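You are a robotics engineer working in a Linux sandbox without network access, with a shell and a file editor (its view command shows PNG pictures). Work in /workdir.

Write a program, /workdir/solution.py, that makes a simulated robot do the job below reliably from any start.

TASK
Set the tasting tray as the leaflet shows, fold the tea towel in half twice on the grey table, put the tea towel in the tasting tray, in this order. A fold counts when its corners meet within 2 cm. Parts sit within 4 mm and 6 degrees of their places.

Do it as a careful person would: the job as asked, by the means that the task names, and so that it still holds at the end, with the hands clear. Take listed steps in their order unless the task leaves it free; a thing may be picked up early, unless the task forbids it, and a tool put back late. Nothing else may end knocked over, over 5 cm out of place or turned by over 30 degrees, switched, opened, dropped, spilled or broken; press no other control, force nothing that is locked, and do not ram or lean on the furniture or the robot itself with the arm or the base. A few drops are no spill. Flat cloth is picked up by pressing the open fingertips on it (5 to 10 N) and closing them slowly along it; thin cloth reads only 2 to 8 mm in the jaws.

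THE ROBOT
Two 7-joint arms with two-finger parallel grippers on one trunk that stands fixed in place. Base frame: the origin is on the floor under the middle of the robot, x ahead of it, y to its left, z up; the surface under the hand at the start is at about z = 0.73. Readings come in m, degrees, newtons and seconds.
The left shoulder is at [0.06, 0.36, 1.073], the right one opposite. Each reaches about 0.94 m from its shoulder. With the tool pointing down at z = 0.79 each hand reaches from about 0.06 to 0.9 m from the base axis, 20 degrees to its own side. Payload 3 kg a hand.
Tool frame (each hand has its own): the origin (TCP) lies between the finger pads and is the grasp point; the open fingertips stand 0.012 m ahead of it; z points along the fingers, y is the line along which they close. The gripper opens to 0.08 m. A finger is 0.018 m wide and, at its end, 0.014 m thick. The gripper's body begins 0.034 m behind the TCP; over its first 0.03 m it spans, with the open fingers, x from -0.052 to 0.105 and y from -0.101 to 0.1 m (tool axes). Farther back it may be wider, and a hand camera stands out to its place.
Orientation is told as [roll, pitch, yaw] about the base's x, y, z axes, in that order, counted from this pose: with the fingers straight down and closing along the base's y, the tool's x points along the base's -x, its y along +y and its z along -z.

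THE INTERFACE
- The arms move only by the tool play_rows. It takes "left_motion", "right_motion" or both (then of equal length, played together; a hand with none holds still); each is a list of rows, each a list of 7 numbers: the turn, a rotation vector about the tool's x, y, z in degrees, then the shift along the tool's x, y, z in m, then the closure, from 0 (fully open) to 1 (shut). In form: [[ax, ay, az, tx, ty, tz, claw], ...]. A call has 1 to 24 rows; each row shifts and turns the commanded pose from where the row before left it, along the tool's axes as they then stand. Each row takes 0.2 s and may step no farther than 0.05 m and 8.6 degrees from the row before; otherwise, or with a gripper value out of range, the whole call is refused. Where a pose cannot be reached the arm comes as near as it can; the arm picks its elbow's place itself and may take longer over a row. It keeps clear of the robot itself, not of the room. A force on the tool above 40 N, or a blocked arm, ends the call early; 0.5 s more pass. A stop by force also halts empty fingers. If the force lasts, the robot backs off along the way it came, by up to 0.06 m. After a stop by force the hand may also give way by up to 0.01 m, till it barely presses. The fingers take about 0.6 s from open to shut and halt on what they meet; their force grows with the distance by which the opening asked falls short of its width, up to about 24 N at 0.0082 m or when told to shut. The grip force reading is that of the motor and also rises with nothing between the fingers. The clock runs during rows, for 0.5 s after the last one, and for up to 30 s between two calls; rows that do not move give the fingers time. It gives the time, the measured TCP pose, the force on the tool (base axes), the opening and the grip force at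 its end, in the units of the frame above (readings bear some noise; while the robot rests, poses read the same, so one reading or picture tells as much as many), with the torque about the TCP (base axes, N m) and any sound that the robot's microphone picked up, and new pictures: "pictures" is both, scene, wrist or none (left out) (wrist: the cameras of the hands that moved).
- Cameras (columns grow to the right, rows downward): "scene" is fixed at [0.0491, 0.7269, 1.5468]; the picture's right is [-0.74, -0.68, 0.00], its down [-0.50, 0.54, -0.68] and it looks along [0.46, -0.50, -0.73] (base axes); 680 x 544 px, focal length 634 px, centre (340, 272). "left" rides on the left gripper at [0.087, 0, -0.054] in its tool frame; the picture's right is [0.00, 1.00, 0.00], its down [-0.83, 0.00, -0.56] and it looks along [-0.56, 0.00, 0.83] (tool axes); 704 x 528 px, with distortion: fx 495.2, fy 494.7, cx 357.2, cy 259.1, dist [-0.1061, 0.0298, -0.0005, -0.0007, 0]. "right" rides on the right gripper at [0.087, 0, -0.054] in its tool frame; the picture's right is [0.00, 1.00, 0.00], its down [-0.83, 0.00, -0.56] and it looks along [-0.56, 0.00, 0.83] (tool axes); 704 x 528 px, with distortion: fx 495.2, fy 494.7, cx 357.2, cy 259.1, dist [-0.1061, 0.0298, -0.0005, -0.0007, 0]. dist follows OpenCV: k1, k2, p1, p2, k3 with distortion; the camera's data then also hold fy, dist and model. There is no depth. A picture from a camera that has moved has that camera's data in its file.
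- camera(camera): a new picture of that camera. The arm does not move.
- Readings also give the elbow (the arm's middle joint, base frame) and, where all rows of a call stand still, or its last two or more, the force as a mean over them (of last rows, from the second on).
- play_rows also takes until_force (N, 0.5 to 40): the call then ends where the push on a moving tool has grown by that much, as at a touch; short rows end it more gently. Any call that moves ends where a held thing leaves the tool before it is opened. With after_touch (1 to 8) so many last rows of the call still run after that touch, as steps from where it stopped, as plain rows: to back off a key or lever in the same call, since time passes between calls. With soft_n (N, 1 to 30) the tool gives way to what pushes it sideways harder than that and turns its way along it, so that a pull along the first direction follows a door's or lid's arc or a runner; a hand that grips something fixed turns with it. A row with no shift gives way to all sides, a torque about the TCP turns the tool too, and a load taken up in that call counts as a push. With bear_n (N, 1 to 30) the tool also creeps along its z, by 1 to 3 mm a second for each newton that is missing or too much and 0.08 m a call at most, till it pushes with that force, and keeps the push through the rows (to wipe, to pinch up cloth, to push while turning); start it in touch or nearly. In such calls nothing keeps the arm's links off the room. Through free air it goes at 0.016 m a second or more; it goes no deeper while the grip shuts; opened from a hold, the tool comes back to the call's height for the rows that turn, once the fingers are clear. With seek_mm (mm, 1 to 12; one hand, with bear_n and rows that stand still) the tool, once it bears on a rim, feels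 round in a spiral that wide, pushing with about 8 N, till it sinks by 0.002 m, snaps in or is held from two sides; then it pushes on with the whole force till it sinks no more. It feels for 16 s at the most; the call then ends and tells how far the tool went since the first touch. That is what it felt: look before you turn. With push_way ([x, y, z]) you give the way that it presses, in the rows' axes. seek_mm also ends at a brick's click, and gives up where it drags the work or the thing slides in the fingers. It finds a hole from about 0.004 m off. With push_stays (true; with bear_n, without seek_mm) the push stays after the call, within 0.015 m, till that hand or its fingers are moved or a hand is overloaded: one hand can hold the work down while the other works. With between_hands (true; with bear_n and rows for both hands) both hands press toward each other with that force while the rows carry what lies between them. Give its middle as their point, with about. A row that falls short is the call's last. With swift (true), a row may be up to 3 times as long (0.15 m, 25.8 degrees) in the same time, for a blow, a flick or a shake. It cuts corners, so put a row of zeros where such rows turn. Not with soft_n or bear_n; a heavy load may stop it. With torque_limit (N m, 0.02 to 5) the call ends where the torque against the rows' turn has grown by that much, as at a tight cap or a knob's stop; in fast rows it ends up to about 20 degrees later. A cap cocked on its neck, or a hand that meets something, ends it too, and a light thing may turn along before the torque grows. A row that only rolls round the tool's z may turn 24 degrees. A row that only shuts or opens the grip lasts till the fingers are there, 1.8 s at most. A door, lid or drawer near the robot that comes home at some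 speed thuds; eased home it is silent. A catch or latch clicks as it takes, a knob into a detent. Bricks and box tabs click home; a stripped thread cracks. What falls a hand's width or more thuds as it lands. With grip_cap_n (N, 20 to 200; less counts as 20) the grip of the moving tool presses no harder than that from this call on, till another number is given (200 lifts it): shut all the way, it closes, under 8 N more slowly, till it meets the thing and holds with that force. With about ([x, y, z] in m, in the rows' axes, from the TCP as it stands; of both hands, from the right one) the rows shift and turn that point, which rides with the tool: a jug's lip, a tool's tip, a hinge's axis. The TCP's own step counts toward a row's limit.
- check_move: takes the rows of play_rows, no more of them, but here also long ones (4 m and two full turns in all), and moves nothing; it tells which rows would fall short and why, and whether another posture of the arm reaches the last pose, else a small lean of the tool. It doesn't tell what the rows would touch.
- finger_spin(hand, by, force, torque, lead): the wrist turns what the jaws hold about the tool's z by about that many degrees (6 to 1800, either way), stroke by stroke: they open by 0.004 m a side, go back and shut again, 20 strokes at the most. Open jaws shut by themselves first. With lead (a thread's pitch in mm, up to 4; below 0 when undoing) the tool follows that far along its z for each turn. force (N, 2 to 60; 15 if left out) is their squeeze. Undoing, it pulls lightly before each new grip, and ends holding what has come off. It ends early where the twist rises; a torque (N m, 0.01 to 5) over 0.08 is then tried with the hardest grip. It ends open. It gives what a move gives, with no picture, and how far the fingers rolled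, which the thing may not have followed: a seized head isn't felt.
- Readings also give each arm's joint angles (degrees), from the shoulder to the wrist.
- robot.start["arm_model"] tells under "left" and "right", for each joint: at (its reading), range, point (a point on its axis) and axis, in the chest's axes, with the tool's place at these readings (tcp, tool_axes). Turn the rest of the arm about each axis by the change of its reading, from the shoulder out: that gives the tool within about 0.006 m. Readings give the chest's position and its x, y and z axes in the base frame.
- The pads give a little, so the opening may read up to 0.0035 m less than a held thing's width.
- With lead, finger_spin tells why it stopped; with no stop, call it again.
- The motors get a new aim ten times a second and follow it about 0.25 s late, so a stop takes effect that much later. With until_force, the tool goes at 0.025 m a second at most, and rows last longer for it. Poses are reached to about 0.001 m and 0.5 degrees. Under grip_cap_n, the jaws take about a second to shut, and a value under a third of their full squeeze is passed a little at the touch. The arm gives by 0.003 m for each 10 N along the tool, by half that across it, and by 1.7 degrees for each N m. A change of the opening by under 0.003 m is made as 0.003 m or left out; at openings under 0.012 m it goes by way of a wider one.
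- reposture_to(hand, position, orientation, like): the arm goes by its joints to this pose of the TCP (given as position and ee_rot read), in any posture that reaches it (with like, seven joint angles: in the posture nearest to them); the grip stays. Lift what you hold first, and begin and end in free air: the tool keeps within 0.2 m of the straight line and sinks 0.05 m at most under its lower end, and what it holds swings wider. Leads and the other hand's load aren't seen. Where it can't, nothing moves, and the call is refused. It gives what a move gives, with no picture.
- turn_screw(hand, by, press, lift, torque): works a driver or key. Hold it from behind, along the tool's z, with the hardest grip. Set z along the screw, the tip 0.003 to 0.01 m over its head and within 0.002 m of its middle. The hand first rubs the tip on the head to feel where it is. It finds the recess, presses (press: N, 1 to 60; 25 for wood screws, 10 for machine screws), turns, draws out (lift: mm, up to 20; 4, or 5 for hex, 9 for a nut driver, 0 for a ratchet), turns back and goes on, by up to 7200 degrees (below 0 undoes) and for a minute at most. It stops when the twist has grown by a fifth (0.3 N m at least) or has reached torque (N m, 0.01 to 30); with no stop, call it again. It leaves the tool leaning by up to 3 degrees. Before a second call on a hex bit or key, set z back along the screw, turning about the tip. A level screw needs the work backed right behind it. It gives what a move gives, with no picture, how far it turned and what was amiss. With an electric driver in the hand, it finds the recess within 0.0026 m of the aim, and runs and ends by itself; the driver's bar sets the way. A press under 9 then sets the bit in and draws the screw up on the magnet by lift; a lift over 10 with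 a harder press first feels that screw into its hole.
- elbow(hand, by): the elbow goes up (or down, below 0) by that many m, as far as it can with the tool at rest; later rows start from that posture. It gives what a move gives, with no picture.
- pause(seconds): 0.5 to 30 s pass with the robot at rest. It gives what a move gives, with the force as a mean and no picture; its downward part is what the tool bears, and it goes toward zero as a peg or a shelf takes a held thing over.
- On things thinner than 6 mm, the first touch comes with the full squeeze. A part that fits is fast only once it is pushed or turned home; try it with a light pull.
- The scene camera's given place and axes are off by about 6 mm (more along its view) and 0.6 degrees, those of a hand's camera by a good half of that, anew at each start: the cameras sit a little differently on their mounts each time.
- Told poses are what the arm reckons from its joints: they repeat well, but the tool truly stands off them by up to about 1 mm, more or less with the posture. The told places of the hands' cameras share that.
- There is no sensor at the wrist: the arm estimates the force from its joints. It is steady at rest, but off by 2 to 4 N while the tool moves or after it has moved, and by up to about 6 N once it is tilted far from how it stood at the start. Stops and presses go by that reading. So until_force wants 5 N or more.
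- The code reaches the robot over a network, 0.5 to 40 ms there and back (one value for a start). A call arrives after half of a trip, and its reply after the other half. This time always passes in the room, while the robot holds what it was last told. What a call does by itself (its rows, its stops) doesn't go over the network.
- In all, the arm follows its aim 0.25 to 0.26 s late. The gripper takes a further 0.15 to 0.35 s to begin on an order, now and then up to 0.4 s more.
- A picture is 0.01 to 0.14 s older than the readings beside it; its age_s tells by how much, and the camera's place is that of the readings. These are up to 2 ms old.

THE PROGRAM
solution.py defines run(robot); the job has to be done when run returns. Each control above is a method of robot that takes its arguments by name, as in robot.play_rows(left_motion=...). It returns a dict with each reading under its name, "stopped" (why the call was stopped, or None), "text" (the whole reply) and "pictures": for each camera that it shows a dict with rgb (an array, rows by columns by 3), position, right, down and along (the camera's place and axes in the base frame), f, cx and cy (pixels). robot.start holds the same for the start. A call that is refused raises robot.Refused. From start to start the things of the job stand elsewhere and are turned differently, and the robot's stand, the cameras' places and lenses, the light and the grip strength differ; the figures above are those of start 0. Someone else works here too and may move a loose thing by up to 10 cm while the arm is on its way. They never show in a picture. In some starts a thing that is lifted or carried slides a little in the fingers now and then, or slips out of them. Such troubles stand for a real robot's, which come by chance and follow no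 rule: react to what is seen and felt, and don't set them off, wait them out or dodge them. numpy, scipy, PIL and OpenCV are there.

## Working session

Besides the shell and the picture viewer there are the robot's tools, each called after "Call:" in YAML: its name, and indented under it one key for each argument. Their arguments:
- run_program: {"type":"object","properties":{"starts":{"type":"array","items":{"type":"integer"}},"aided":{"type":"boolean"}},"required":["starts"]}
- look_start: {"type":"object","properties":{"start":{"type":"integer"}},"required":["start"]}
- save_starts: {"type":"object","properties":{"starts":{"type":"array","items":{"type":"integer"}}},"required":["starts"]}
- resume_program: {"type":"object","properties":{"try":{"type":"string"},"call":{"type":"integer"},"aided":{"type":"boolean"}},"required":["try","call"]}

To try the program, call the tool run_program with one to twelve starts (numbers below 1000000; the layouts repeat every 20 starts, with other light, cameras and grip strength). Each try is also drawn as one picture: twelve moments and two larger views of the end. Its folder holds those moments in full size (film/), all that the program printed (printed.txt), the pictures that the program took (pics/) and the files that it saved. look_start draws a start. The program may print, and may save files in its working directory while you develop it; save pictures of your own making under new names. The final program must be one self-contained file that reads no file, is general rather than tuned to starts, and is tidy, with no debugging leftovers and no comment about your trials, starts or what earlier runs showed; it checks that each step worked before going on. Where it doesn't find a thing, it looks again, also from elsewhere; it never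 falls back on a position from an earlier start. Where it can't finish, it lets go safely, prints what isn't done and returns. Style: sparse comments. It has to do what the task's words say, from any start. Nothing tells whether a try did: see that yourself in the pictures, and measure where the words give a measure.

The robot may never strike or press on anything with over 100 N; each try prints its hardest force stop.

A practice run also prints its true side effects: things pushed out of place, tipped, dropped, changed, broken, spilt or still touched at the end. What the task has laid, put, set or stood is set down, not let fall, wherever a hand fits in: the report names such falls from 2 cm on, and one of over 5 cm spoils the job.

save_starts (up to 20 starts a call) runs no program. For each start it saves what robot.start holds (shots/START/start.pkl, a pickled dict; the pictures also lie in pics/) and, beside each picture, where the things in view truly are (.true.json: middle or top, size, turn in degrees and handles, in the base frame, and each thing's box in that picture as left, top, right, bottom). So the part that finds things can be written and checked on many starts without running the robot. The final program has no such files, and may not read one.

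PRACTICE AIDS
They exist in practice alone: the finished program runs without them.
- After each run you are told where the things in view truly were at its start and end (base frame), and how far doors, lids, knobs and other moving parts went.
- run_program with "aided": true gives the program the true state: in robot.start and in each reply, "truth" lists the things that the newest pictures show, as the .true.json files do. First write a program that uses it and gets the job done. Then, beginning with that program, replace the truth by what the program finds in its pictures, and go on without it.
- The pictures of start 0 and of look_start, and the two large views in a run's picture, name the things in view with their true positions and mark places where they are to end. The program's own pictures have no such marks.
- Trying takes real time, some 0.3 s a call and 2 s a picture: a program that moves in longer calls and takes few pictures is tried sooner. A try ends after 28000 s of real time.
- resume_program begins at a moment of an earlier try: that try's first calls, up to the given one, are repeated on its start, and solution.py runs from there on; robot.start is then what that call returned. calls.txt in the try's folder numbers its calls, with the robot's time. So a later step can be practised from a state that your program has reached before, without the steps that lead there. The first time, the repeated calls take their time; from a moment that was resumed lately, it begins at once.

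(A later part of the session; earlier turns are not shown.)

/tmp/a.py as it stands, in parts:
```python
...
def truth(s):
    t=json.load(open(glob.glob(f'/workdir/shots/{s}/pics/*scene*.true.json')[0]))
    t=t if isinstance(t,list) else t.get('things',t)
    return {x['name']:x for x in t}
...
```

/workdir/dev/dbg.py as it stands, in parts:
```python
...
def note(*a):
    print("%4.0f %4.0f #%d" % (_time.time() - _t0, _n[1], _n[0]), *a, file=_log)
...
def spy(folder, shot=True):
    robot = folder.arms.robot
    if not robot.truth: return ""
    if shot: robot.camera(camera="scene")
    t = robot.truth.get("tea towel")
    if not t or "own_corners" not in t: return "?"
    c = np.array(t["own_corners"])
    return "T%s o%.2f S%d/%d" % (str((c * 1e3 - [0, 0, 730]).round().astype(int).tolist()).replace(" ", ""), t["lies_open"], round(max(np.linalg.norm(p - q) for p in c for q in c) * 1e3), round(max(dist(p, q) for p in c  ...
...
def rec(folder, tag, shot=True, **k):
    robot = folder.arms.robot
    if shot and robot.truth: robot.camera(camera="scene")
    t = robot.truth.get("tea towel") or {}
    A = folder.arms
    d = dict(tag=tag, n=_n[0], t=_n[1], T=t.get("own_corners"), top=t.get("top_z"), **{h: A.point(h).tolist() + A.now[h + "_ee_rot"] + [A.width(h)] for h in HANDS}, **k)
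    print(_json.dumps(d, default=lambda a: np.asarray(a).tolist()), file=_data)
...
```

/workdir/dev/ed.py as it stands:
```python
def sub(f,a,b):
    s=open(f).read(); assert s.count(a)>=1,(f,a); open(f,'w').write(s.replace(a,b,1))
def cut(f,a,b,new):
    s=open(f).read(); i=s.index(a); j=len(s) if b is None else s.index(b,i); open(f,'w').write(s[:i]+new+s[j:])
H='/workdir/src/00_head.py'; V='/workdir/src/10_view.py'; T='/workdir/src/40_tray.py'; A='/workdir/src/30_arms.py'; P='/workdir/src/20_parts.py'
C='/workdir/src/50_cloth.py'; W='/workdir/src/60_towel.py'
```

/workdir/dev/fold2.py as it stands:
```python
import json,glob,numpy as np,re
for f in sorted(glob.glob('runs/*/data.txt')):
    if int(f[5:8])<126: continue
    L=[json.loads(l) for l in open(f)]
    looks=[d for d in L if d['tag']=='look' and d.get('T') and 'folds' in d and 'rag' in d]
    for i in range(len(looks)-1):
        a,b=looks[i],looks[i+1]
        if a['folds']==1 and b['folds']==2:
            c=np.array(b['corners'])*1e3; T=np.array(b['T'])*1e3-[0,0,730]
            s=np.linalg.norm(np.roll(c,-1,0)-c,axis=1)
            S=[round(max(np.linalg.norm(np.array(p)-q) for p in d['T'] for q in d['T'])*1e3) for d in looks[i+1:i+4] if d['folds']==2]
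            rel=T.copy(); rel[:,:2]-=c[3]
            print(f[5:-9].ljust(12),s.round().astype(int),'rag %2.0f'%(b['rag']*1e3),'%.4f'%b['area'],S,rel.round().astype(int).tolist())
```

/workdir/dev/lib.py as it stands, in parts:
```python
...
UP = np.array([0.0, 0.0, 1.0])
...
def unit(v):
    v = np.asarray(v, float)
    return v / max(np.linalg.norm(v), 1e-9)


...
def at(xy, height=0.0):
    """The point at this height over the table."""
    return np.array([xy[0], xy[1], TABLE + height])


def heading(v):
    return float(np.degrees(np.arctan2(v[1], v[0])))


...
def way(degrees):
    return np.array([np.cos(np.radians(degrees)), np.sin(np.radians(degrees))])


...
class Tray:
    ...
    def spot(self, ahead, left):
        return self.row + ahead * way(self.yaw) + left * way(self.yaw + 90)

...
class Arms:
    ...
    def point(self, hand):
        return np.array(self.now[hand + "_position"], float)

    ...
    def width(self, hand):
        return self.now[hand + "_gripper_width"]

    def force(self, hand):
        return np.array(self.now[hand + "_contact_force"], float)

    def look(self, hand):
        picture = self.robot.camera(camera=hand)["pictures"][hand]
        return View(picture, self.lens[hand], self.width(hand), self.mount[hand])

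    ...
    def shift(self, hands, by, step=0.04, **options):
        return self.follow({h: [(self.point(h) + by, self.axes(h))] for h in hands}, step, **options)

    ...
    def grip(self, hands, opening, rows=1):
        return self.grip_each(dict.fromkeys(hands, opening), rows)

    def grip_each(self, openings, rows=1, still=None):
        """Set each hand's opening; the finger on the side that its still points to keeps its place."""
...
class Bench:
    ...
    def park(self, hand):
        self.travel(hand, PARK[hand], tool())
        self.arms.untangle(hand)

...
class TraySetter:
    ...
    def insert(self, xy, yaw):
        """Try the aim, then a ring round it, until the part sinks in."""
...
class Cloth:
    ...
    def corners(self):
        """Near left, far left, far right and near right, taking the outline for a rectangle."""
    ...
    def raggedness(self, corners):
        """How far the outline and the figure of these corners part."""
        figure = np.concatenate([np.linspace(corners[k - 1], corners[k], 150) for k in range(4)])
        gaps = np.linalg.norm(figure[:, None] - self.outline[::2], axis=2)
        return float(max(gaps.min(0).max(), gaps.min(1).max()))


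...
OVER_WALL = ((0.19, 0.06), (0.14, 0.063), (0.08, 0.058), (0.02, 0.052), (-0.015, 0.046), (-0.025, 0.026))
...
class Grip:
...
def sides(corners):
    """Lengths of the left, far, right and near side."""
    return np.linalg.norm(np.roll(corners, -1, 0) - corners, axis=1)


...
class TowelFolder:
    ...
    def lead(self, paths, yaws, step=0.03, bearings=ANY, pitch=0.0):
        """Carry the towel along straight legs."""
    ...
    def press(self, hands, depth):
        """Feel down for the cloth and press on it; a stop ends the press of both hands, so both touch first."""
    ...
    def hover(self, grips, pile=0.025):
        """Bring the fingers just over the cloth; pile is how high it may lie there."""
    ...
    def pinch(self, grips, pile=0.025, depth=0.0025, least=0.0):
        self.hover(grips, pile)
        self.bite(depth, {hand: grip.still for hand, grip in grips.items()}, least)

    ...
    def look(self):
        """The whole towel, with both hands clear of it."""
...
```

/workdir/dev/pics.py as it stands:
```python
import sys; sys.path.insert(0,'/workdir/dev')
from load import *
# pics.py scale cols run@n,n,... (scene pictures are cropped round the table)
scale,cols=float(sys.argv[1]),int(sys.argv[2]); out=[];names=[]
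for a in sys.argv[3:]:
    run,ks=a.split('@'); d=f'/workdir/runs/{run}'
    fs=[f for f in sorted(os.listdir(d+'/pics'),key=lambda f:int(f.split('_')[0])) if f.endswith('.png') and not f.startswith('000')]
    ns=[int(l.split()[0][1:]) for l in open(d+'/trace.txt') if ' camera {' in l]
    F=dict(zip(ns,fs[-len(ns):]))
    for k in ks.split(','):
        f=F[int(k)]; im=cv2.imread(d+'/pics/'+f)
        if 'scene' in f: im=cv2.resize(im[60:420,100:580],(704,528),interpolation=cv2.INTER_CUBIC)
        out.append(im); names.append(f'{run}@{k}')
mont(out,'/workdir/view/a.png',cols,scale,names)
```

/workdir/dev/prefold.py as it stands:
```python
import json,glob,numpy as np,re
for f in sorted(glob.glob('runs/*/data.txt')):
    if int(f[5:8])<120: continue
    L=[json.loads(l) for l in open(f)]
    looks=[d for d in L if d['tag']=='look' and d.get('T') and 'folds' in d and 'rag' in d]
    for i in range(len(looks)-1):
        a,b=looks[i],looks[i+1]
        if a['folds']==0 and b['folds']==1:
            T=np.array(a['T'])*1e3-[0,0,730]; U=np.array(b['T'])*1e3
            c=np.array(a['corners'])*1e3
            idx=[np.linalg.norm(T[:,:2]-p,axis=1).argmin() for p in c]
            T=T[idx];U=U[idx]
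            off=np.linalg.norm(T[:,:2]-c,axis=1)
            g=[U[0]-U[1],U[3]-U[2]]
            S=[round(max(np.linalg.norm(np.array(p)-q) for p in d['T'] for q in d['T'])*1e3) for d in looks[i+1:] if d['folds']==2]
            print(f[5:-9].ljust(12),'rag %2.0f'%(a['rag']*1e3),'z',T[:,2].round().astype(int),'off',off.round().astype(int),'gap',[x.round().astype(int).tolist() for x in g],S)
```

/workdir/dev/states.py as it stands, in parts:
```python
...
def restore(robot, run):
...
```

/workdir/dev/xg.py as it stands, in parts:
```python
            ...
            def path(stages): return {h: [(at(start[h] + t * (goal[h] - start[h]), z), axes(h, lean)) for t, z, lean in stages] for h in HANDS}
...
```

```bash
cd /workdir && python3 dev/prefold.py | grep ^153; python3 dev/fold2.py | grep ^153; cat > dev/flat.py <<'E'
import json,glob,numpy as np,re,sys
for f in sorted(glob.glob('runs/%s*/data.txt'%sys.argv[1])):
    L=[json.loads(l) for l in open(f)]; prev=''
    for a in L:
        if a['tag']=='look' and a['folds']==0 and a['area']>.12 and prev in('laid','pulled'):
            T=np.array(a['T'])*1e3-[0,0,730]; c=np.array(a['corners'])*1e3
            idx=[np.linalg.norm(T[:,:2]-p,axis=1).argmin() for p in c]; T=T[idx]
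            s=lambda c:np.linalg.norm(np.roll(c,-1,0)-c,axis=1).round().astype(int)
            print(f[10:-9],'#%d'%a['n'],prev[0],'rag %2.0f'%(a['rag']*1e3),s(c),'true',s(T[:,:2]),'z',T[:,2].round().astype(int),'off',np.linalg.norm(T[:,:2]-c,axis=1).round().astype(int))
        prev=a['tag']
E
python3 dev/flat.py 153
```

```text
153_start44  rag  8 z [1 6 1 1] off [1 4 7 2] gap [[1, 1, 7], [2, -1, 2]] [17, 16, 11]
153_start45  rag  7 z [3 8 4 2] off [0 3 2 1] gap [[3, 1, 7], [3, 4, 4]] [21, 21, 26]
153_start46  rag 10 z [3 7 6 4] off [3 5 2 1] gap [[4, -2, 4], [4, -2, 2]] [15, 14, 39]
153_start47  rag  6 z [13  6  1  1] off [10  2  5  3] gap [[12, -1, 17], [4, 5, 2]] [16]
153_start48  rag  4 z [4 4 5 1] off [3 7 5 1] gap [[3, -5, 7], [4, -3, 7]] [17]
153_start52  rag  8 z [4 8 6 5] off [3 3 2 4] gap [[4, 0, 8], [4, 4, 10]] [21, 19]
153_start52  rag  7 z [2 8 5 9] off [1 5 2 5] gap [[2, 0, 10], [9, 3, 11]] [19]
153_start53  rag  9 z [1 7 1 1] off [2 4 8 3] gap [[1, 2, 2], [3, 1, 0]] [17]
153_start54  rag  8 z [16  7  4  2] off [5 3 2 5] gap [[11, -2, 21], [2, 6, 3]] [25]
153_start55  rag  6 z [8 5 1 5] off [6 3 3 2] gap [[5, -1, 11], [4, 2, 7]] [16]
153_start56  rag  4 z [1 4 7 1] off [3 4 4 3] gap [[7, -1, 4], [3, -1, 3]] [19, 19, 22]
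153_start44  [152 227 159 215] rag  7 0.0340 [17, 16, 11] [[12, 0, 1], [14, -2, 2], [3, 0, 6], [3, 3, 14]]
153_start45  [154 224 159 224] rag 12 0.0345 [21, 21, 26] [[5, 8, 3], [3, 13, 13], [14, 0, 1], [18, 3, 5]]
153_start46  [153 230 158 226] rag 11 0.0349 [15, 14, 39] [[17, 3, 3], [13, 5, 2], [3, 6, 8], [7, 7, 4]]
153_start47  [155 226 162 217] rag  6 0.0341 [16] [[12, 0, 3], [16, 4, 5], [13, 4, 4], [7, 7, 17]]
153_start48  [153 230 162 224] rag 13 0.0353 [17] [[17, 0, 2], [13, 3, 1], [3, 0, 12], [6, 3, 4]]
153_start52  [155 226 163 220] rag  6 0.0345 [21] [[17, -4, 1], [20, -1, 4], [9, 4, 6], [5, 6, 15]]
153_start52  [152 227 163 221] rag  8 0.0354 [19] [[5, 0, 1], [4, 3, 15], [16, -4, 3], [21, -2, 7]]
153_start53  [152 226 160 224] rag  7 0.0347 [17] [[13, 2, 4], [13, 4, 6], [2, 1, 11], [2, 5, 16]]
153_start54  [154 224 161 219] rag  5 0.0341 [25] [[12, -4, 1], [15, 1, 3], [12, 3, 3], [4, 6, 22]]
153_start55  [155 229 162 224] rag  9 0.0349 [16] [[19, 5, 1], [21, 4, 4], [11, 5, 1], [7, 6, 11]]
153_start56  [154 229 157 227] rag 11 0.0348 [19, 19, 22] [[10, 5, 3], [8, 7, 1], [-3, 8, 16], [3, 5, 11]]
tart43 #493 l rag 26 [290 445 290 442] true [265 417 285 444] z [1 5 1 5] off [ 4 41  6  1]
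tart43 #548 l rag 18 [266 447 293 443] true [247 442 287 420] z [10  4  6  8] off [31  3  4  3]
tart43 #603 l rag 28 [295 441 293 447] true [268 409 291 447] z [1 1 1 1] off [ 2 43  4  0]
tart43 #658 l rag 19 [292 440 295 445] true [267 438 292 421] z [12  8  7  6] off [34  3  4  1]
tart43 #713 l rag 19 [292 443 292 448] true [286 424 291 447] z [1 1 2 1] off [ 1 18  3  2]
tart43 #727 p rag 23 [293 453 293 448] true [283 432 293 448] z [1 1 1 1] off [ 2 20  3  2]
tart44 #326 l rag  8 [294 442 290 442] true [292 432 289 445] z [1 6 1 1] off [1 4 7 2]
tart45 #555 l rag 11 [291 445 278 439] true [292 440 278 438] z [1 1 2 1] off [2 4 2 1]
tart45 #610 l rag  7 [294 441 293 445] true [292 437 293 446] z [3 8 4 2] off [0 3 2 1]
tart46 #382 l rag  7 [290 439 272 442] true [291 437 251 441] z [ 1  1  1 10] off [ 1  4 17  4]
tart46 #462 l rag 11 [287 437 267 443] true [272 418 271 445] z [ 4 25  1 15] off [ 2 25  7  4]
tart46 #517 l rag 10 [293 437 258 442] true [292 434 261 442] z [1 6 9 3] off [4 5 1 5]
tart46 #572 l rag 10 [294 438 291 448] true [291 434 290 446] z [3 7 6 4] off [3 5 2 1]
tart47 #333 l rag  6 [292 447 292 445] true [281 441 292 441] z [13  6  1  1] off [10  2  5  3]
tart47 #637 l rag 17 [253 438 290 444] true [261 432 288 439] z [ 1  1 14  6] off [3 7 3 3]
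tart47 #692 l rag 20 [292 444 291 447] true [289 440 292 445] z [ 8 10  3  1] off [2 2 3 4]
tart48 #379 l rag 10 [284 439 292 444] true [289 436 293 442] z [4 6 5 1] off [4 4 6 0]
tart48 #393 p rag  4 [295 444 292 445] true [290 443 293 442] z [4 4 5 1] off [3 7 5 1]
tart48 #524 l rag 29 [278 401 291 445] true [274 430 292 446] z [4 1 1 4] off [ 3 34  5  3]
tart48 #604 l rag 14 [286 433 296 448] true [283 423 293 446] z [12 13  9  5] off [3 5 6 2]
tart48 #618 p rag 10 [286 442 294 444] true [284 434 293 445] z [12 11  8  5] off [1 2 9 2]
tart48 #632 p rag 11 [297 445 295 444] true [291 437 293 445] z [8 7 8 4] off [ 2  8 10  2]
tart48 #712 l rag 12 [272 434 296 445] true [269 433 293 445] z [13 13  9  5] off [6 7 8 5]
tart52 #353 l rag  8 [292 442 291 444] true [291 439 290 444] z [4 8 6 5] off [3 3 2 4]
tart52 #538 l rag 22 [289 448 240 443] true [289 434 244 442] z [1 1 4 6] off [ 2  3 13  4]
tart52 #593 l rag  7 [294 443 292 442] true [291 438 289 445] z [2 8 5 9] off [1 5 2 5]
tart53 #487 l rag 15 [295 428 261 443] true [293 439 266 440] z [1 6 9 1] off [ 2  6 17  3]
tart53 #567 l rag  9 [295 440 289 446] true [293 440 284 447] z [1 7 1 1] off [2 4 8 3]
tart53 #697 l rag 18 [287 422 285 447] true [278 401 286 443] z [ 2  1  1 13] off [ 2 22  3  5]
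tart54 #413 l rag  7 [292 445 267 444] true [290 438 266 443] z [5 7 5 7] off [1 4 4 2]
tart54 #468 l rag  9 [276 438 284 443] true [261 427 288 444] z [1 1 1 3] off [ 2 17  4  3]
tart54 #494 p rag 10 [277 441 283 440] true [259 431 286 444] z [1 1 1 3] off [ 4 17  4  3]
tart54 #508 p rag  9 [277 441 283 441] true [258 434 285 444] z [1 1 1 3] off [ 5 16  3  3]
tart54 #522 p rag  9 [278 441 284 441] true [259 434 285 444] z [1 1 1 3] off [ 4 17  2  3]
tart54 #577 l rag  8 [288 441 293 446] true [283 439 294 440] z [16  7  4  2] off [5 3 2 5]
tart55 #283 l rag 20 [278 383 288 446] true [281 365 286 440] z [ 1  9  1 11] off [ 1 16  2  7]
tart55 #338 l rag  7 [293 437 280 448] true [290 443 283 444] z [8 5 1 6] off [5 2 8 2]
tart55 #352 p rag  6 [294 446 290 445] true [290 443 291 443] z [8 5 1 5] off [6 3 3 2]
tart55 #668 l rag 11 [287 440 285 446] true [277 423 277 444] z [ 1 18  5 15] off [ 1 18  4  9]
tart55 #682 p rag 10 [287 439 291 444] true [277 425 283 442] z [ 1 18  5 13] off [ 2 18  2 10]
tart55 #737 l rag 19 [288 439 291 446] true [290 439 289 440] z [1 1 1 1] off [6 4 3 5]
tart56 #381 l rag  8 [284 443 289 445] true [286 441 290 444] z [14  7  4  2] off [4 2 3 2]
tart56 #395 p rag  9 [288 445 289 444] true [287 444 290 445] z [15  7  4  2] off [3 4 1 1]
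tart56 #450 l rag 10 [274 432 296 449] true [287 422 292 447] z [2 2 8 1] off [ 3 16  4  3]
tart56 #464 p rag  4 [292 443 291 448] true [291 443 291 446] z [1 4 7 1] off [3 4 4 3]
```

```bash
cd /workdir && cat rx rs t2; cat dev/xv.py; ls dev; ls runs | tail -40 | tr '\n' ' '; for r in 133 134 135 136 137; do cat runs/${r}_start*/log.txt | cut -c1-200; done
```

```text
#!/bin/bash
# rx FILE [python]: build a resume experiment
cd /workdir; echo "RUN='012_start3'; $2" > /tmp/cfg.py; ./mk dev/dbg.py dev/states.py $1 /tmp/cfg.py
#!/bin/bash
# rs RUN STEPS [extra python]: build a towel-only resume program
cd /workdir; echo "RUN='$1'; STEPS=$2; VV={}; PLACE=None; FOLDS=0; AFTER=''; BEFORE=''; $3" > /tmp/cfg.py; ./mk dev/dbg.py dev/states.py dev/x1.py /tmp/cfg.py
#!/bin/bash
# t2 RUNA RUNB: logs and pictures of two put-in-tray trials
cd /workdir; a=""; for r in "$@"; do d=$(basename runs/${r}_start*); cut -c11-150 runs/$d/log.txt | grep -v "before\|mount"; n=$(grep " camera {" runs/$d/trace.txt | grep -v scene | cut -d' ' -f1 | tr -d '#' | tail -7 | sed -n '1p;4p;5p;6p' | paste -sd,); a="$a $d@$n"; done; python3 dev/pics.py .4 4 $a
def run(robot):
    b = restore(robot, RUN)
    f = TowelFolder(b)
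    t = b.arms.robot.truth.get("tea towel")
    f.place = f.flat_place
    def see():
        c = f.look(); k = c.corners()
        note("LOOK", "area %.4f" % c.area, (sides(k) * 1e3).round(), (diagonals(k) * 1e3).round(), "rag %.0f" % (c.raggedness(k) * 1e3), spy(f, False))
        rec(f, "look", False, corners=k)
        return k
    try:
        exec(DO, globals(), locals())
    except Trouble as t:
        note("TROUBLE", t)
bite.py
core.py
crop.py
curl.py
cz.py
dat.py
dbg.py
e1.py
e2.py
e3.py
e4.py
e5.py
e6.py
ed.py
fall.py
flat.py
fold2.py
held.py
k1.py
k2.py
land.py
lib.py
load.py
m.py
mkstates.py
mont.py
ph1.py
pics.py
prefold.py
r1.py
r2.py
r3.py
res.sh
show.sh
states.py
strip.py
t1.py
t2.py
t3.py
t4.py
t5.py
t6.py
tl.py
top.py
vis0.py
x1.py
x2.py
xa.py
xc.py
xf.py
xg.py
xj.py
xl.py
xm.py
xn.py
xo.py
xp.py
xq.py
xr.py
xs.py
xt.py
xu.py
xv.py
xw.py
zoom.py
140_start17 141_start23 141_start24 141_start27 141_start33 141_start35 141_start49 142_start27 143_start27 144_start25 144_start28 144_start30 144_start32 144_start34 144_start51 145_start27 146_start35 147_start37 147_start38 147_start39 147_start40 147_start41 147_start42 148_start41 149_start28 150_start17 151_start28 152_start17 153_start43 153_start44 153_start45 153_start46 153_start47 153_start48 153_start50 153_start52 153_start53 153_start54 153_start55 153_start56  111  604 #4 LOOK 2 area 0.0351 True [230. 157. 229. 150.] [275. 278.] rag 10 T[[575,-151,8],[578,-154,6],[573,-159,4],[575,-154,1]] o0.26 S9/8
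 118  615 #9    press [(14.1, 8)]
 129  620 #12   pinched [0.0032]
   3  604 #4 LOOK 2 area 0.0351 True [231. 158. 227. 152.] [275. 279.] rag 11 T[[575,-151,8],[578,-154,6],[573,-159,4],[575,-154,1]] o0.26 S9/8
  10  614 #9    press [(14.8, 10)]
  18  619 #12   pinched [0.0022]
   3  604 #4 LOOK 2 area 0.0351 True [230. 158. 228. 150.] [275. 278.] rag 12 T[[575,-151,8],[578,-154,6],[573,-159,4],[575,-154,1]] o0.26 S9/8
  10  615 #9    press [(13.7, 11)]
  24  622 #12   pinched [0.004]
   3  604 #4 LOOK 2 area 0.0351 True [230. 158. 228. 150.] [275. 278.] rag 12 T[[575,-151,8],[578,-154,6],[573,-159,4],[575,-154,1]] o0.26 S9/8
  10  615 #9    press [(13.9, 11)]
  23  622 #12   pinched [0.0043]
   3  604 #4 LOOK 2 area 0.0351 True [231. 158. 227. 152.] [275. 279.] rag 11 T[[575,-151,8],[578,-154,6],[573,-159,4],[575,-154,1]] o0.26 S9/8
  10  615 #9    press [(13.8, 10)]
  22  622 #12   pinched [0.004]
```

```bash
cd /workdir && for r in 133 135 136 137; do grep " camera {" runs/${r}_start17/trace.txt | cut -c1-50 | tr '\n' ';'; echo; done; cat runs/137_start17/data.txt | cut -c1-330; cat dev/xj.py | head -40; head -c 600 dev/states.py
```

```text
#1 0.0 camera {'camera': 'left'} ;#2 0.0 camera {'camera': 'right'} ;#4 603.7 camera {'camera': 'left'} ;#13 620.3 camera {'camera': 'scene'} ;#14 620.3 camera {'camera': 'right'} ;#20 630.4 camera {'camera': 'right'} ;#21 630.4 camera {'camera': 'scene'} ;
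#1 0.0 camera {'camera': 'left'} ;#2 0.0 camera {'camera': 'right'} ;#4 603.7 camera {'camera': 'left'} ;#13 621.7 camera {'camera': 'scene'} ;#14 621.7 camera {'camera': 'right'} ;#16 623.1 camera {'camera': 'scene'} ;#18 624.1 camera {'camera': 'scene'} ;#20 625.5 camera {'camera': 'scene'} ;#22 626.9 camera {'camera': 'scene'} ;#24 628.4 camera {'camera': 'scene'} ;#26 629.6 camera {'camera': 'scene'} ;#31 634.6 camera {'camera': 'right'} ;#32 634.6 camera {'camera': 'scene'} ;
#1 0.0 camera {'camera': 'left'} ;#2 0.0 camera {'camera': 'right'} ;#4 603.7 camera {'camera': 'left'} ;#13 621.6 camera {'camera': 'scene'} ;#14 621.6 camera {'camera': 'right'} ;#16 623.2 camera {'camera': 'scene'} ;#18 624.9 camera {'camera': 'scene'} ;#20 626.5 camera {'camera': 'scene'} ;#22 627.9 camera {'camera': 'scene'} ;#24 629.2 camera {'camera': 'scene'} ;#26 630.4 camera {'camera': 'scene'} ;#31 635.4 camera {'camera': 'right'} ;#33 637.4 camera {'camera': 'right'} ;#34 637.4 camera {'camera': 'scene'} ;
#1 0.0 camera {'camera': 'left'} ;#2 0.0 camera {'camera': 'right'} ;#4 603.7 camera {'camera': 'left'} ;#13 621.6 camera {'camera': 'scene'} ;#14 621.6 camera {'camera': 'right'} ;#16 623.1 camera {'camera': 'scene'} ;#18 624.4 camera {'camera': 'scene'} ;#20 626.0 camera {'camera': 'scene'} ;#22 627.6 camera {'camera': 'scene'} ;#24 629.1 camera {'camera': 'scene'} ;#26 630.1 camera {'camera': 'scene'} ;#31 635.1 camera {'camera': 'right'} ;#32 635.1 camera {'camera': 'scene'} ;
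{"tag": "look", "n": 4, "t": 603.7, "T": [[0.575, -0.151, 0.738], [0.578, -0.154, 0.736], [0.573, -0.159, 0.734], [0.575, -0.154, 0.731]], "top": 0.746, "left": [0.5625, -0.2255, 0.9237, 0.0, -15.0, 0.1, 0.0796], "right": [0.4209, -0.4201, 1.1013, -0.1, 0.1, 0.0, 0.0799], "corners": [[0.5730914615555037, -0.1486192048065249], [0
{"tag": "held", "n": 13, "t": 621.6, "T": [[0.573, -0.148, 0.741], [0.575, -0.152, 0.738], [0.57, -0.158, 0.734], [0.572, -0.153, 0.731]], "top": 0.787, "left": [0.4209, 0.4501, 1.0989, -0.1, -0.3, -0.1, 0.0796], "right": [0.6789, -0.2317, 0.7591, 1.3, 0.1, -0.1, 0.004]}
{"tag": "way", "n": 16, "t": 623.1, "T": [[0.582, -0.206, 0.739], [0.585, -0.21, 0.738], [0.58, -0.216, 0.733], [0.581, -0.212, 0.731]], "top": 0.818, "left": [0.4209, 0.4502, 1.0988, -0.1, -0.3, -0.1, 0.0796], "right": [0.6853, -0.2755, 0.7902, 0.3, -0.1, -0.1, 0.004]}
{"tag": "way", "n": 18, "t": 624.4, "T": [[0.583, -0.254, 0.736], [0.585, -0.258, 0.735], [0.58, -0.265, 0.733], [0.582, -0.26, 0.731]], "top": 0.824, "left": [0.4209, 0.4501, 1.0989, -0.1, -0.3, -0.1, 0.0796], "right": [0.6857, -0.3249, 0.7958, -0.1, 0.2, 0.0, 0.004]}
{"tag": "way", "n": 20, "t": 626.0, "T": [[0.586, -0.301, 0.735], [0.587, -0.305, 0.734], [0.583, -0.309, 0.732], [0.584, -0.304, 0.731]], "top": 0.817, "left": [0.4209, 0.4502, 1.0989, -0.1, -0.3, -0.1, 0.0796], "right": [0.6847, -0.3846, 0.7891, -0.2, -0.2, 0.0, 0.004]}
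{"tag": "way", "n": 22, "t": 627.6, "T": [[0.584, -0.369, 0.756], [0.585, -0.374, 0.752], [0.581, -0.374, 0.747], [0.586, -0.366, 0.754]], "top": 0.813, "left": [0.4209, 0.4501, 1.0989, -0.1, -0.3, -0.1, 0.0796], "right": [0.6861, -0.4453, 0.7854, 0.0, -0.1, 0.1, 0.004]}
{"tag": "way", "n": 24, "t": 629.1, "T": [[0.585, -0.407, 0.743], [0.587, -0.411, 0.742], [0.583, -0.413, 0.739], [0.587, -0.402, 0.737]], "top": 0.808, "left": [0.4209, 0.45, 1.0989, -0.1, -0.3, -0.1, 0.0796], "right": [0.6851, -0.4955, 0.7802, -0.1, -0.1, 0.1, 0.004]}
{"tag": "way", "n": 26, "t": 630.1, "T": [[0.586, -0.408, 0.744], [0.587, -0.412, 0.742], [0.583, -0.413, 0.739], [0.587, -0.403, 0.737]], "top": 0.784, "left": [0.4207, 0.4502, 1.0989, -0.1, -0.3, -0.1, 0.0796], "right": [0.6844, -0.5047, 0.7561, 0.3, 0.3, 0.1, 0.004]}
{"tag": "look", "n": 32, "t": 635.1, "T": [[0.585, -0.408, 0.744], [0.586, -0.412, 0.742], [0.583, -0.413, 0.739], [0.587, -0.403, 0.737]], "top": 0.787, "left": [0.421, 0.4495, 1.0989, -0.1, -0.3, -0.1, 0.0796], "right": [0.6905, -0.4653, 0.9768, 0.1, 14.8, -0.5, 0.0796], "corners": [[0.5825227532465055, -0.4032766685512925], [
def run(robot):
    b = restore(robot, RUN)
    f = TowelFolder(b); A = b.arms
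    V.update(dict(fold1=(.045,.007,.007,55), fold2=(.08,.007,.016,50), rag=.022))
    f.place, f.folds = f.flat_place - [.02, 0], 1
    def see():
        c = f.look(); k = c.corners()
        note("LOOK", "area %.4f" % c.area, (sides(k) * 1e3).round(), (diagonals(k) * 1e3).round(), "rag %.0f" % (c.raggedness(k) * 1e3), spy(f, False), (k * 1e3).round().tolist())
        rec(f, "look", False, corners=k)
        return k
    def jog(k, to):
        along = unit(k[2] - k[3]); side = normal(along)
        xy = k[3] + .012 * side
        A.opening["right"] = .006
        axes = tool(heading(along))
        b.travel("right", at(xy - .02 * along, .05), axes)
        A.look("right")
        A.move("right", at(xy - .02 * along, .0135), axes, .01)
        A.move("right", at(k[2] + .012 * side - (to + .009) * along, .0135), axes, .004)
        rec(f, "pushed")
        A.move("right", at(xy - .02 * along, .0135), axes, .01)
        A.shift(["right"], .06 * UP)
    try:
        f.fold(see())
        k = see()
        for to in TO:
            jog(k, to); k = see()
    except Trouble as t:
        note("TROUBLE", t)
STATES = {'009_start0': ([0.5103424199844144, -0.26332505024414354], 1.0, (0.4179999999999999, -1.86019653227127e-15), (0.825, -0.006981430430498314), {'left': [-0.0033377588291801175, 0.0038226942905159383, -0.0041524877640088, 0.000807394032860546, 0.011230152788854317, -0.0020480090227280407], 'right': [-0.0017792350606821393, -0.0024764388966132017, -0.0006875394235687301, -0.0068004135497472, -0.002230000547492187, 0.0023473742586880082]}), '009_start11': ([0.3085200663823626, -0.31520780202990717], -0.5, (0.21599999999999997, 0.006981430430494594), (0.6260000000000001, 0.0139635414491797
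```

```bash
cd /workdir && python3 - <<'E'
import json,glob,numpy as np
for f in sorted(glob.glob('runs/*/data.txt')):
    if int(f[5:8])<133: continue
    L=[json.loads(l) for l in open(f)]
    for i in range(1,len(L)-1):
        if L[i]['tag']=='held' and (L[i-1].get('folds')==2 or int(f[5:8])<138) and L[i].get('T'):
            c=np.array(L[i-1]['corners'])
            print(f[5:-9].ljust(12),'w%.1f'%(L[i]['right'][-1]*1e3),'top-tcp',round((L[i]['top']-L[i]['right'][2])*1e3),'z',round(L[i]['right'][2]*1e3-730,1), 'top before', L[i-1]['top'], 'from far end', round((c[2][0]-L[i]['right'][0])*1e3),'len',round(np.linalg.norm(c[2]-c[3])*1e3))
E
python3 dev/pics.py 1 2 137_start17@14,13 133_start17@14,13
```

```text
133_start17  w3.2 top-tcp 15 z 30.6 top before 0.746 from far end 123 len 229
134_start17  w2.2 top-tcp 2 z 31.8 top before 0.746 from far end 122 len 227
135_start17  w4.0 top-tcp 28 z 29.3 top before 0.746 from far end 123 len 228
136_start17  w4.3 top-tcp 21 z 29.2 top before 0.746 from far end 123 len 228
137_start17  w4.0 top-tcp 28 z 29.1 top before 0.746 from far end 123 len 227
138_start21  w5.6 top-tcp 19 z 29.6 top before 0.749 from far end 120 len 223
138_start22  w5.6 top-tcp 16 z 29.7 top before 0.751 from far end 123 len 227
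138_start36  w6.5 top-tcp 19 z 29.1 top before 0.747 from far end 119 len 226
141_start23  w10.9 top-tcp 17 z 30.1 top before 0.751 from far end 122 len 226
141_start24  w6.7 top-tcp 17 z 30.2 top before 0.745 from far end 119 len 227
144_start25  w4.0 top-tcp 31 z 30.4 top before 0.748 from far end 121 len 225
144_start30  w4.7 top-tcp 18 z 29.7 top before 0.752 from far end 115 len 226
144_start32  w6.1 top-tcp 21 z 29.6 top before 0.753 from far end 125 len 231
144_start34  w4.7 top-tcp 26 z 30.0 top before 0.748 from far end 123 len 234
147_start37  w4.1 top-tcp 23 z 30.2 top before 0.745 from far end 136 len 250
147_start39  w3.6 top-tcp 30 z 29.7 top before 0.757 from far end 119 len 228
147_start40  w7.7 top-tcp 26 z 29.8 top before 0.746 from far end 125 len 225
147_start42  w3.8 top-tcp 20 z 29.8 top before 0.745 from far end 126 len 229
153_start44  w7.2 top-tcp 18 z 29.4 top before 0.745 from far end 122 len 228
153_start45  w3.9 top-tcp 34 z 30.0 top before 0.748 from far end 119 len 226
153_start46  w4.2 top-tcp 33 z 29.7 top before 0.748 from far end 134 len 234
153_start56  w8.0 top-tcp 16 z 29.6 top before 0.747 from far end 127 len 236
```

View /workdir/view/a.png

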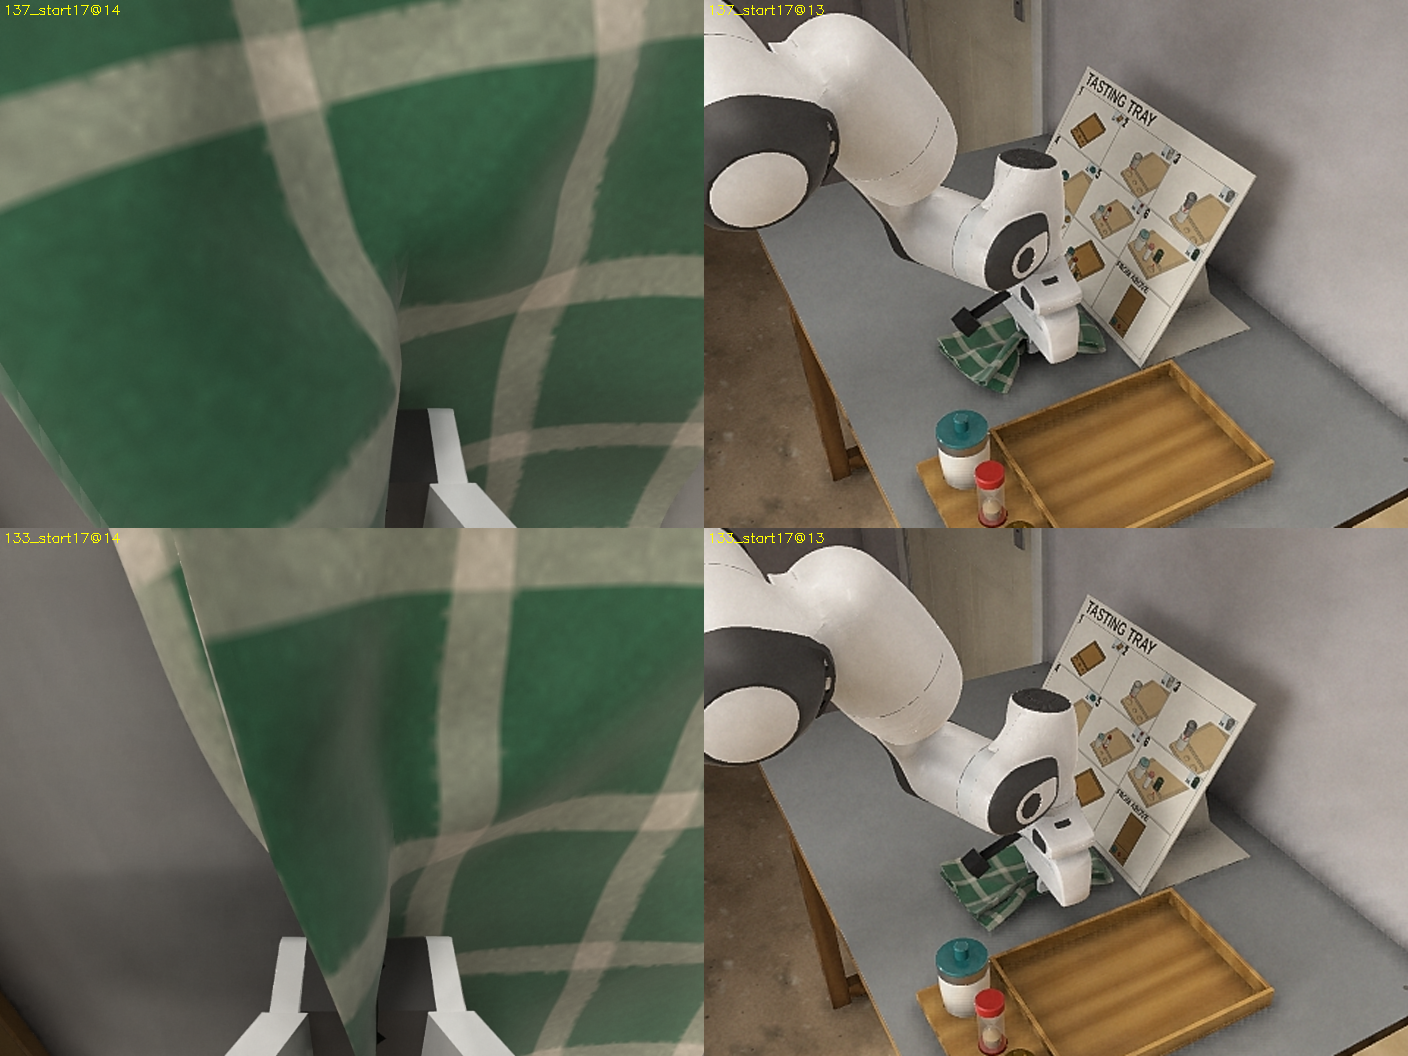

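```bash
cd /workdir && python3 dev/mkstates.py; grep -n "def restore" -A22 dev/states.py | cut -c1-200; cat > dev/xb.py <<'E'
def run(robot):
    b = restore(robot, RUN)
    f = TowelFolder(b); A = b.arms
    f.place, f.folds, f.lined_up = b.tray.spot(0.17, 0.24), 2, True
    def see():
        c = f.look(); k = c.corners()
        note("LOOK 2", "area %.4f" % c.area, (sides(k) * 1e3).round(), "rag %.0f" % (c.raggedness(k) * 1e3), spy(f, False))
        rec(f, "look", False, corners=k)
        return k
    def trial(k, share, inset, dip, depth, opening=.078, still=-1):
        onward = unit(k[2] + k[3] - k[0] - k[1])
        b.park("left")
        xy = (1 - share) * k[2] + share * k[3] - inset * onward
        note("TRIAL", share, inset, dip, depth, opening, still)
        f.misses = 0
        try:
            f.pinch({"right": Grip(xy, heading(onward) + 90, opening, still * onward, dip)}, depth=depth, least=1)
        except Trouble:
            pass
    exec(DO, globals(), locals())
E
cat > /tmp/cfg.py <<'E'
RUN='132_start17'
DO='''
k=see()
for t in [(.5,.029,1.5,.005),(.46,.029,1.5,.005),(.54,.036,1.5,.005),(.54,.029,0.5,.006),(.54,.024,1.0,.007),(.58,.029,1.5,.005)]:
    trial(k,*t); k=see()
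'''
E
grep -o "'1[23][0-9]_start17'" dev/states.py; ./mk dev/dbg.py dev/states.py dev/xb.py /tmp/cfg.py
```

```text
2:def restore(robot, run):
3-    robot = Traced(robot)
4-    if not all(h in (robot.start.get("pictures") or {}) for h in HANDS):
5-        robot.start = dict(robot.start, pictures={h: robot.camera(camera=h)["pictures"][h] for h in HANDS})
6-    bench = Bench(robot)
7-    _pickle.dump(bench.arms.lens, open("lens.pkl", "wb"))
8-    row, yaw, bench.near_edge, bench.leaflet, mount = STATES[run]
9-    bench.tray, bench.seated = Tray(np.array(row), yaw), list(LEAFLET_ORDER)
10-    for h in HANDS:
11-        bench.arms.mount[h][:] = mount[h]
12-
13-    return bench
14-def towel(bench, shot=True):
15-    if shot: bench.arms.robot.camera(camera="scene")
16-    t = bench.arms.robot.truth["tea towel"]
17-    c = np.array(t["own_corners"])
18-    note("  TOWEL", c.round(3).tolist(), t["lies_open"], {k: v for k, v in t.items() if k not in ("name", "own_corners", "lies_open", "corners", "box", "centre")})
19-    return c
'125_start17'
```

```bash
cd /workdir && sed -i "s/RUN='132_start17'/RUN='125_start17'/" /tmp/cfg.py && ./mk dev/dbg.py dev/states.py dev/xb.py /tmp/cfg.py
```

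```text
(no output)
```

Call:
resume_program:
  try: "132_start17"
  call: 406
  aided: true

```text
start 17: the program ran to its end; ended at 773 s after 90 calls; force stops 0; side effects: none; picture: runs/154_start17/film.png
truly, at the start (base frame, m): tasting cup middle [0.728, -0.27, 0.763], turned 113.0 degrees; infuser basket middle [0.469, -0.266, 0.757], turned -10.0 degrees; cup lid middle [0.725, -0.087, 0.743], turned -25.0 degrees; sand timer middle [0.573, -0.185, 0.772], turned -70.0 degrees; leaf caddy middle [0.747, -0.176, 0.753], turned 86.0 degrees; caddy lid middle [0.641, -0.157, 0.742], turned 106.0 degrees; tea towel middle [0.658, 0.12, 0.751], its own corners [[0.522, 0.078, 0.731], [0.619, 0.044, 0.731], [0.758, 0.236, 0.731], [0.691, 0.115, 0.773]], 19% lying open; grey table top [0.73, -0.135, 0.73], turned -90.0 degrees; tasting tray top [0.693, -0.465, 0.736], turned -90.0 degrees; tasting tray middle [0.645, -0.465, 0.744], turned -90.0 degrees
truly, at the end (base frame, m): tasting cup middle [0.508, -0.399, 0.769], turned 113.0 degrees; infuser basket middle [0.508, -0.398, 0.787], turned -10.0 degrees; cup lid middle [0.508, -0.398, 0.821], turned 6.0 degrees; sand timer middle [0.508, -0.472, 0.778], turned -150.0 degrees; leaf caddy middle [0.509, -0.537, 0.759], turned 37.0 degrees; caddy lid middle [0.51, -0.537, 0.787], turned 174.0 degrees; tea towel middle [0.661, -0.079, 0.736], its own corners [[0.541, -0.043, 0.738], [0.542, -0.048, 0.738], [0.538, -0.055, 0.733], [0.539, -0.052, 0.731]], 24% lying open; grey table top [0.73, -0.135, 0.73], turned -90.0 degrees; tasting tray top [0.693, -0.465, 0.736], turned -90.0 degrees; tasting tray middle [0.645, -0.465, 0.744], turned -90.0 degrees
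```

```bash
cd /workdir; cut -c1-170 runs/154*/log.txt
```

```text
 597  604 #4 LOOK 2 area 0.0351 [231. 157. 228. 152.] rag 11 T[[575,-151,8],[578,-154,6],[573,-159,4],[575,-154,1]] o0.26 S9/8
 600  608 #5 TRIAL 0.5 0.029 1.5 0.005 0.078 -1
 605  615 #9    press [(13.8, 11)]
 619  620 #11   pinched [0.004]
 631  630 #17 LOOK 2 area 0.0332 [237. 157. 208. 150.] rag 9 T[[571,-139,9],[573,-143,8],[568,-149,4],[570,-145,1]] o0.24 S12/10
 633  635 #18 TRIAL 0.46 0.029 1.5 0.005 0.078 -1
 639  642 #22    press [(13.7, 11)]
 651  647 #24   pinched [0.0043]
 663  658 #30 LOOK 2 area 0.0333 [234. 147. 209. 150.] rag 7 T[[563,-132,9],[566,-135,8],[562,-142,4],[563,-138,1]] o0.24 S11/10
 664  662 #31 TRIAL 0.54 0.036 1.5 0.005 0.078 -1
 670  669 #35    press [(13.9, 10)]
 686  674 #37   pinched [0.004]
 703  687 #45 LOOK 2 area 0.0319 [228. 154. 201. 149.] rag 12 T[[556,-109,9],[558,-113,8],[555,-120,4],[555,-115,1]] o0.24 S12/11
 705  691 #46 TRIAL 0.54 0.029 0.5 0.006 0.078 -1
 711  697 #50    press [(14.0, 12)]
 721  703 #52   pinched [0.0043]
 734  715 #60 LOOK 2 area 0.0320 [228. 154. 202. 149.] rag 10 T[[551,-89,9],[552,-92,8],[549,-99,4],[549,-95,1]] o0.24 S11/10
 735  719 #61 TRIAL 0.54 0.024 1.0 0.007 0.078 -1
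 740  725 #65    press [(13.6, 15)]
 751  731 #67   pinched [0.0101]
 763  743 #75 LOOK 2 area 0.0319 [228. 156. 203. 157.] rag 19 T[[545,-72,8],[546,-76,7],[543,-83,3],[543,-79,1]] o0.24 S12/11
 765  747 #76 TRIAL 0.58 0.029 1.5 0.005 0.078 -1
 770  755 #80    press [(13.8, 12)]
 781  760 #82   pinched [0.005]
 794  773 #90 LOOK 2 area 0.0317 [227. 154. 205. 160.] rag 22 T[[541,-43,8],[542,-48,8],[538,-55,3],[539,-52,1]] o0.24 S13/12
```

```bash
cd /workdir && python3 - <<'E'
import sys; sys.path.insert(0,'dev')
from ed import *
sub('dev/xb.py','''    exec(DO''','''    def full(k, share, inset, dip, depth, opening=.078, still=-1, path=OVER_WALL):
        onward = unit(k[2] + k[3] - k[0] - k[1]); tray = b.tray
        b.park("left")
        xy = (1 - share) * k[2] + share * k[3] - inset * onward
        note("FULL", share, inset, dip, depth, opening, still)
        f.pinch({"right": Grip(xy, heading(onward) + 90, opening, still * onward, dip)}, depth=depth)
        note("held", spy(f), A.robot.truth["tea towel"]["top_z"] - A.point("right")[2])
        f.place = tray.spot(0.185, 0)
        f.lead({"right": [at(tray.spot(0.173, left), height) for left, height in path]}, {"right": tray.yaw}, 0.015)
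        A.grip(["right"], 0.025)
        A.shift(["right"], np.r_[0.012 * way(tray.yaw - 90), 0.006], 0.006)
        A.shift(["right"], 0.07 * UP, 0.02)
        see()
    exec(DO''')
E
cat > xb <<'E'
#!/bin/bash
cd /workdir; printf "RUN='%s'\nDO='''%s'''\n" "${2:-125_start17}" "$1" > /tmp/cfg.py; ./mk dev/dbg.py dev/states.py dev/xb.py /tmp/cfg.py
E
chmod +x xb; ./xb 'full(see(),.54,.024,1.0,.007)'
```

```text
(no output)
```

Call:
resume_program:
  try: "132_start17"
  call: 406
  aided: true

```text
start 17: the program ran to its end; ended at 632 s after 19 calls; force stops 0; side effects: none; picture: runs/155_start17/film.png
truly, at the start (base frame, m): tasting cup middle [0.728, -0.27, 0.763], turned 113.0 degrees; infuser basket middle [0.469, -0.266, 0.757], turned -10.0 degrees; cup lid middle [0.725, -0.087, 0.743], turned -25.0 degrees; sand timer middle [0.573, -0.185, 0.772], turned -70.0 degrees; leaf caddy middle [0.747, -0.176, 0.753], turned 86.0 degrees; caddy lid middle [0.641, -0.157, 0.742], turned 106.0 degrees; tea towel middle [0.658, 0.12, 0.751], its own corners [[0.522, 0.078, 0.731], [0.619, 0.044, 0.731], [0.758, 0.236, 0.731], [0.691, 0.115, 0.773]], 19% lying open; grey table top [0.73, -0.135, 0.73], turned -90.0 degrees; tasting tray top [0.693, -0.465, 0.736], turned -90.0 degrees; tasting tray middle [0.645, -0.465, 0.744], turned -90.0 degrees
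truly, at the end (base frame, m): tasting cup middle [0.508, -0.399, 0.769], turned 113.0 degrees; infuser basket middle [0.508, -0.398, 0.787], turned -10.0 degrees; cup lid middle [0.508, -0.398, 0.821], turned 6.0 degrees; sand timer middle [0.508, -0.472, 0.778], turned -150.0 degrees; leaf caddy middle [0.509, -0.537, 0.759], turned 37.0 degrees; caddy lid middle [0.51, -0.537, 0.787], turned 174.0 degrees; tea towel middle [0.686, -0.461, 0.746], its own corners [[0.589, -0.39, 0.742], [0.586, -0.396, 0.742], [0.584, -0.394, 0.74], [0.582, -0.382, 0.737]], 24% lying open; grey table top [0.73, -0.135, 0.73], turned -90.0 degrees; tasting tray top [0.693, -0.465, 0.736], turned -90.0 degrees; tasting tray middle [0.645, -0.465, 0.744], turned -90.0 degrees; tasting tray leaflet middle [0.897, -0.125, 0.863], turned -91.0 degrees
```

```bash
cd /workdir && ./xb 'full(see(),.54,.029,1.5,.009)'
```

```text
(no output)
```

Call:
resume_program:
  try: "132_start17"
  call: 406
  aided: true

```text
start 17: the program ran to its end; ended at 636 s after 21 calls; force stops 0; side effects: none; picture: runs/156_start17/film.png
truly, at the start (base frame, m): tasting cup middle [0.728, -0.27, 0.763], turned 113.0 degrees; infuser basket middle [0.469, -0.266, 0.757], turned -10.0 degrees; cup lid middle [0.725, -0.087, 0.743], turned -25.0 degrees; sand timer middle [0.573, -0.185, 0.772], turned -70.0 degrees; leaf caddy middle [0.747, -0.176, 0.753], turned 86.0 degrees; caddy lid middle [0.641, -0.157, 0.742], turned 106.0 degrees; tea towel middle [0.658, 0.12, 0.751], its own corners [[0.522, 0.078, 0.731], [0.619, 0.044, 0.731], [0.758, 0.236, 0.731], [0.691, 0.115, 0.773]], 19% lying open; grey table top [0.73, -0.135, 0.73], turned -90.0 degrees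; tasting tray top [0.693, -0.465, 0.736], turned -90.0 degrees; tasting tray middle [0.645, -0.465, 0.744], turned -90.0 degrees
truly, at the end (base frame, m): tasting cup middle [0.508, -0.399, 0.769], turned 113.0 degrees; infuser basket middle [0.508, -0.398, 0.787], turned -10.0 degrees; cup lid middle [0.508, -0.398, 0.821], turned 6.0 degrees; sand timer middle [0.508, -0.472, 0.778], turned -150.0 degrees; leaf caddy middle [0.509, -0.537, 0.759], turned 37.0 degrees; caddy lid middle [0.51, -0.537, 0.787], turned 174.0 degrees; tea towel middle [0.686, -0.466, 0.747], its own corners [[0.578, -0.413, 0.742], [0.579, -0.419, 0.742], [0.577, -0.401, 0.74], [0.578, -0.386, 0.737]], 25% lying open; grey table top [0.73, -0.135, 0.73], turned -90.0 degrees; tasting tray top [0.693, -0.465, 0.736], turned -90.0 degrees; tasting tray middle [0.645, -0.465, 0.744], turned -90.0 degrees
```

```bash
cd /workdir; cut -c1-170 runs/15[56]*/log.txt
```

```text
   3  604 #4 LOOK 2 area 0.0352 [232. 158. 228. 152.] rag 11 T[[575,-151,8],[578,-154,6],[573,-159,4],[575,-154,1]] o0.26 S9/8
   5  608 #5 FULL 0.54 0.024 1.0 0.007 0.078 -1
  10  615 #9    press [(13.7, 13)]
  25  622 #12   pinched [0.004]
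  25  622 #13 held T[[577,-148,11],[579,-153,8],[573,-158,4],[575,-154,1]] o0.21 S13/11 0.027200000000000002
  49  632 #19 LOOK 2 area 0.0318 [221. 157. 191. 151.] rag 12 T[[589,-390,12],[586,-396,12],[584,-394,10],[582,-382,7]] o0.24 S15/15
   3  604 #4 LOOK 2 area 0.0351 [232. 158. 227. 151.] rag 11 T[[575,-151,8],[578,-154,6],[573,-159,4],[575,-154,1]] o0.26 S9/8
   5  608 #5 FULL 0.54 0.029 1.5 0.009 0.078 -1
  10  616 #9    press [(13.7, 19)]
  25  623 #12   pinched [0.004]
  25  623 #13 held T[[577,-143,11],[578,-148,8],[573,-153,4],[575,-149,1]] o0.21 S13/11 0.02980000000000005
  55  636 #21 LOOK 2 area 0.0327 [227. 151. 172. 161.] rag 13 T[[578,-413,12],[579,-419,12],[577,-401,10],[578,-386,7]] o0.25 S33/33
```

```bash
cd /workdir && python3 - <<'E'
import sys; sys.path.insert(0,'dev')
from ed import *
sub('dev/xb.py','''    exec(DO''','''    def film(k, share, inset, dip, depth, opening=.078, still=-1):
        onward = unit(k[2] + k[3] - k[0] - k[1]); tray = b.tray
        b.park("left")
        xy = (1 - share) * k[2] + share * k[3] - inset * onward
        f.hover({"right": Grip(xy, heading(onward) + 90, opening, still * onward, dip)})
        f.press(["right"], depth); A.look("right")
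        for w in (.068, .058, .048, .038, .028, .018, .012, 0):
            A.grip_each({"right": w}, 3, {"right": still * onward}); A.look("right"); note(w, A.width("right"), A.force("right"), A.point("right"))
    exec(DO''')
E
./xb 'film(see(),.54,.029,1.5,.005)'
```

```text
(no output)
```

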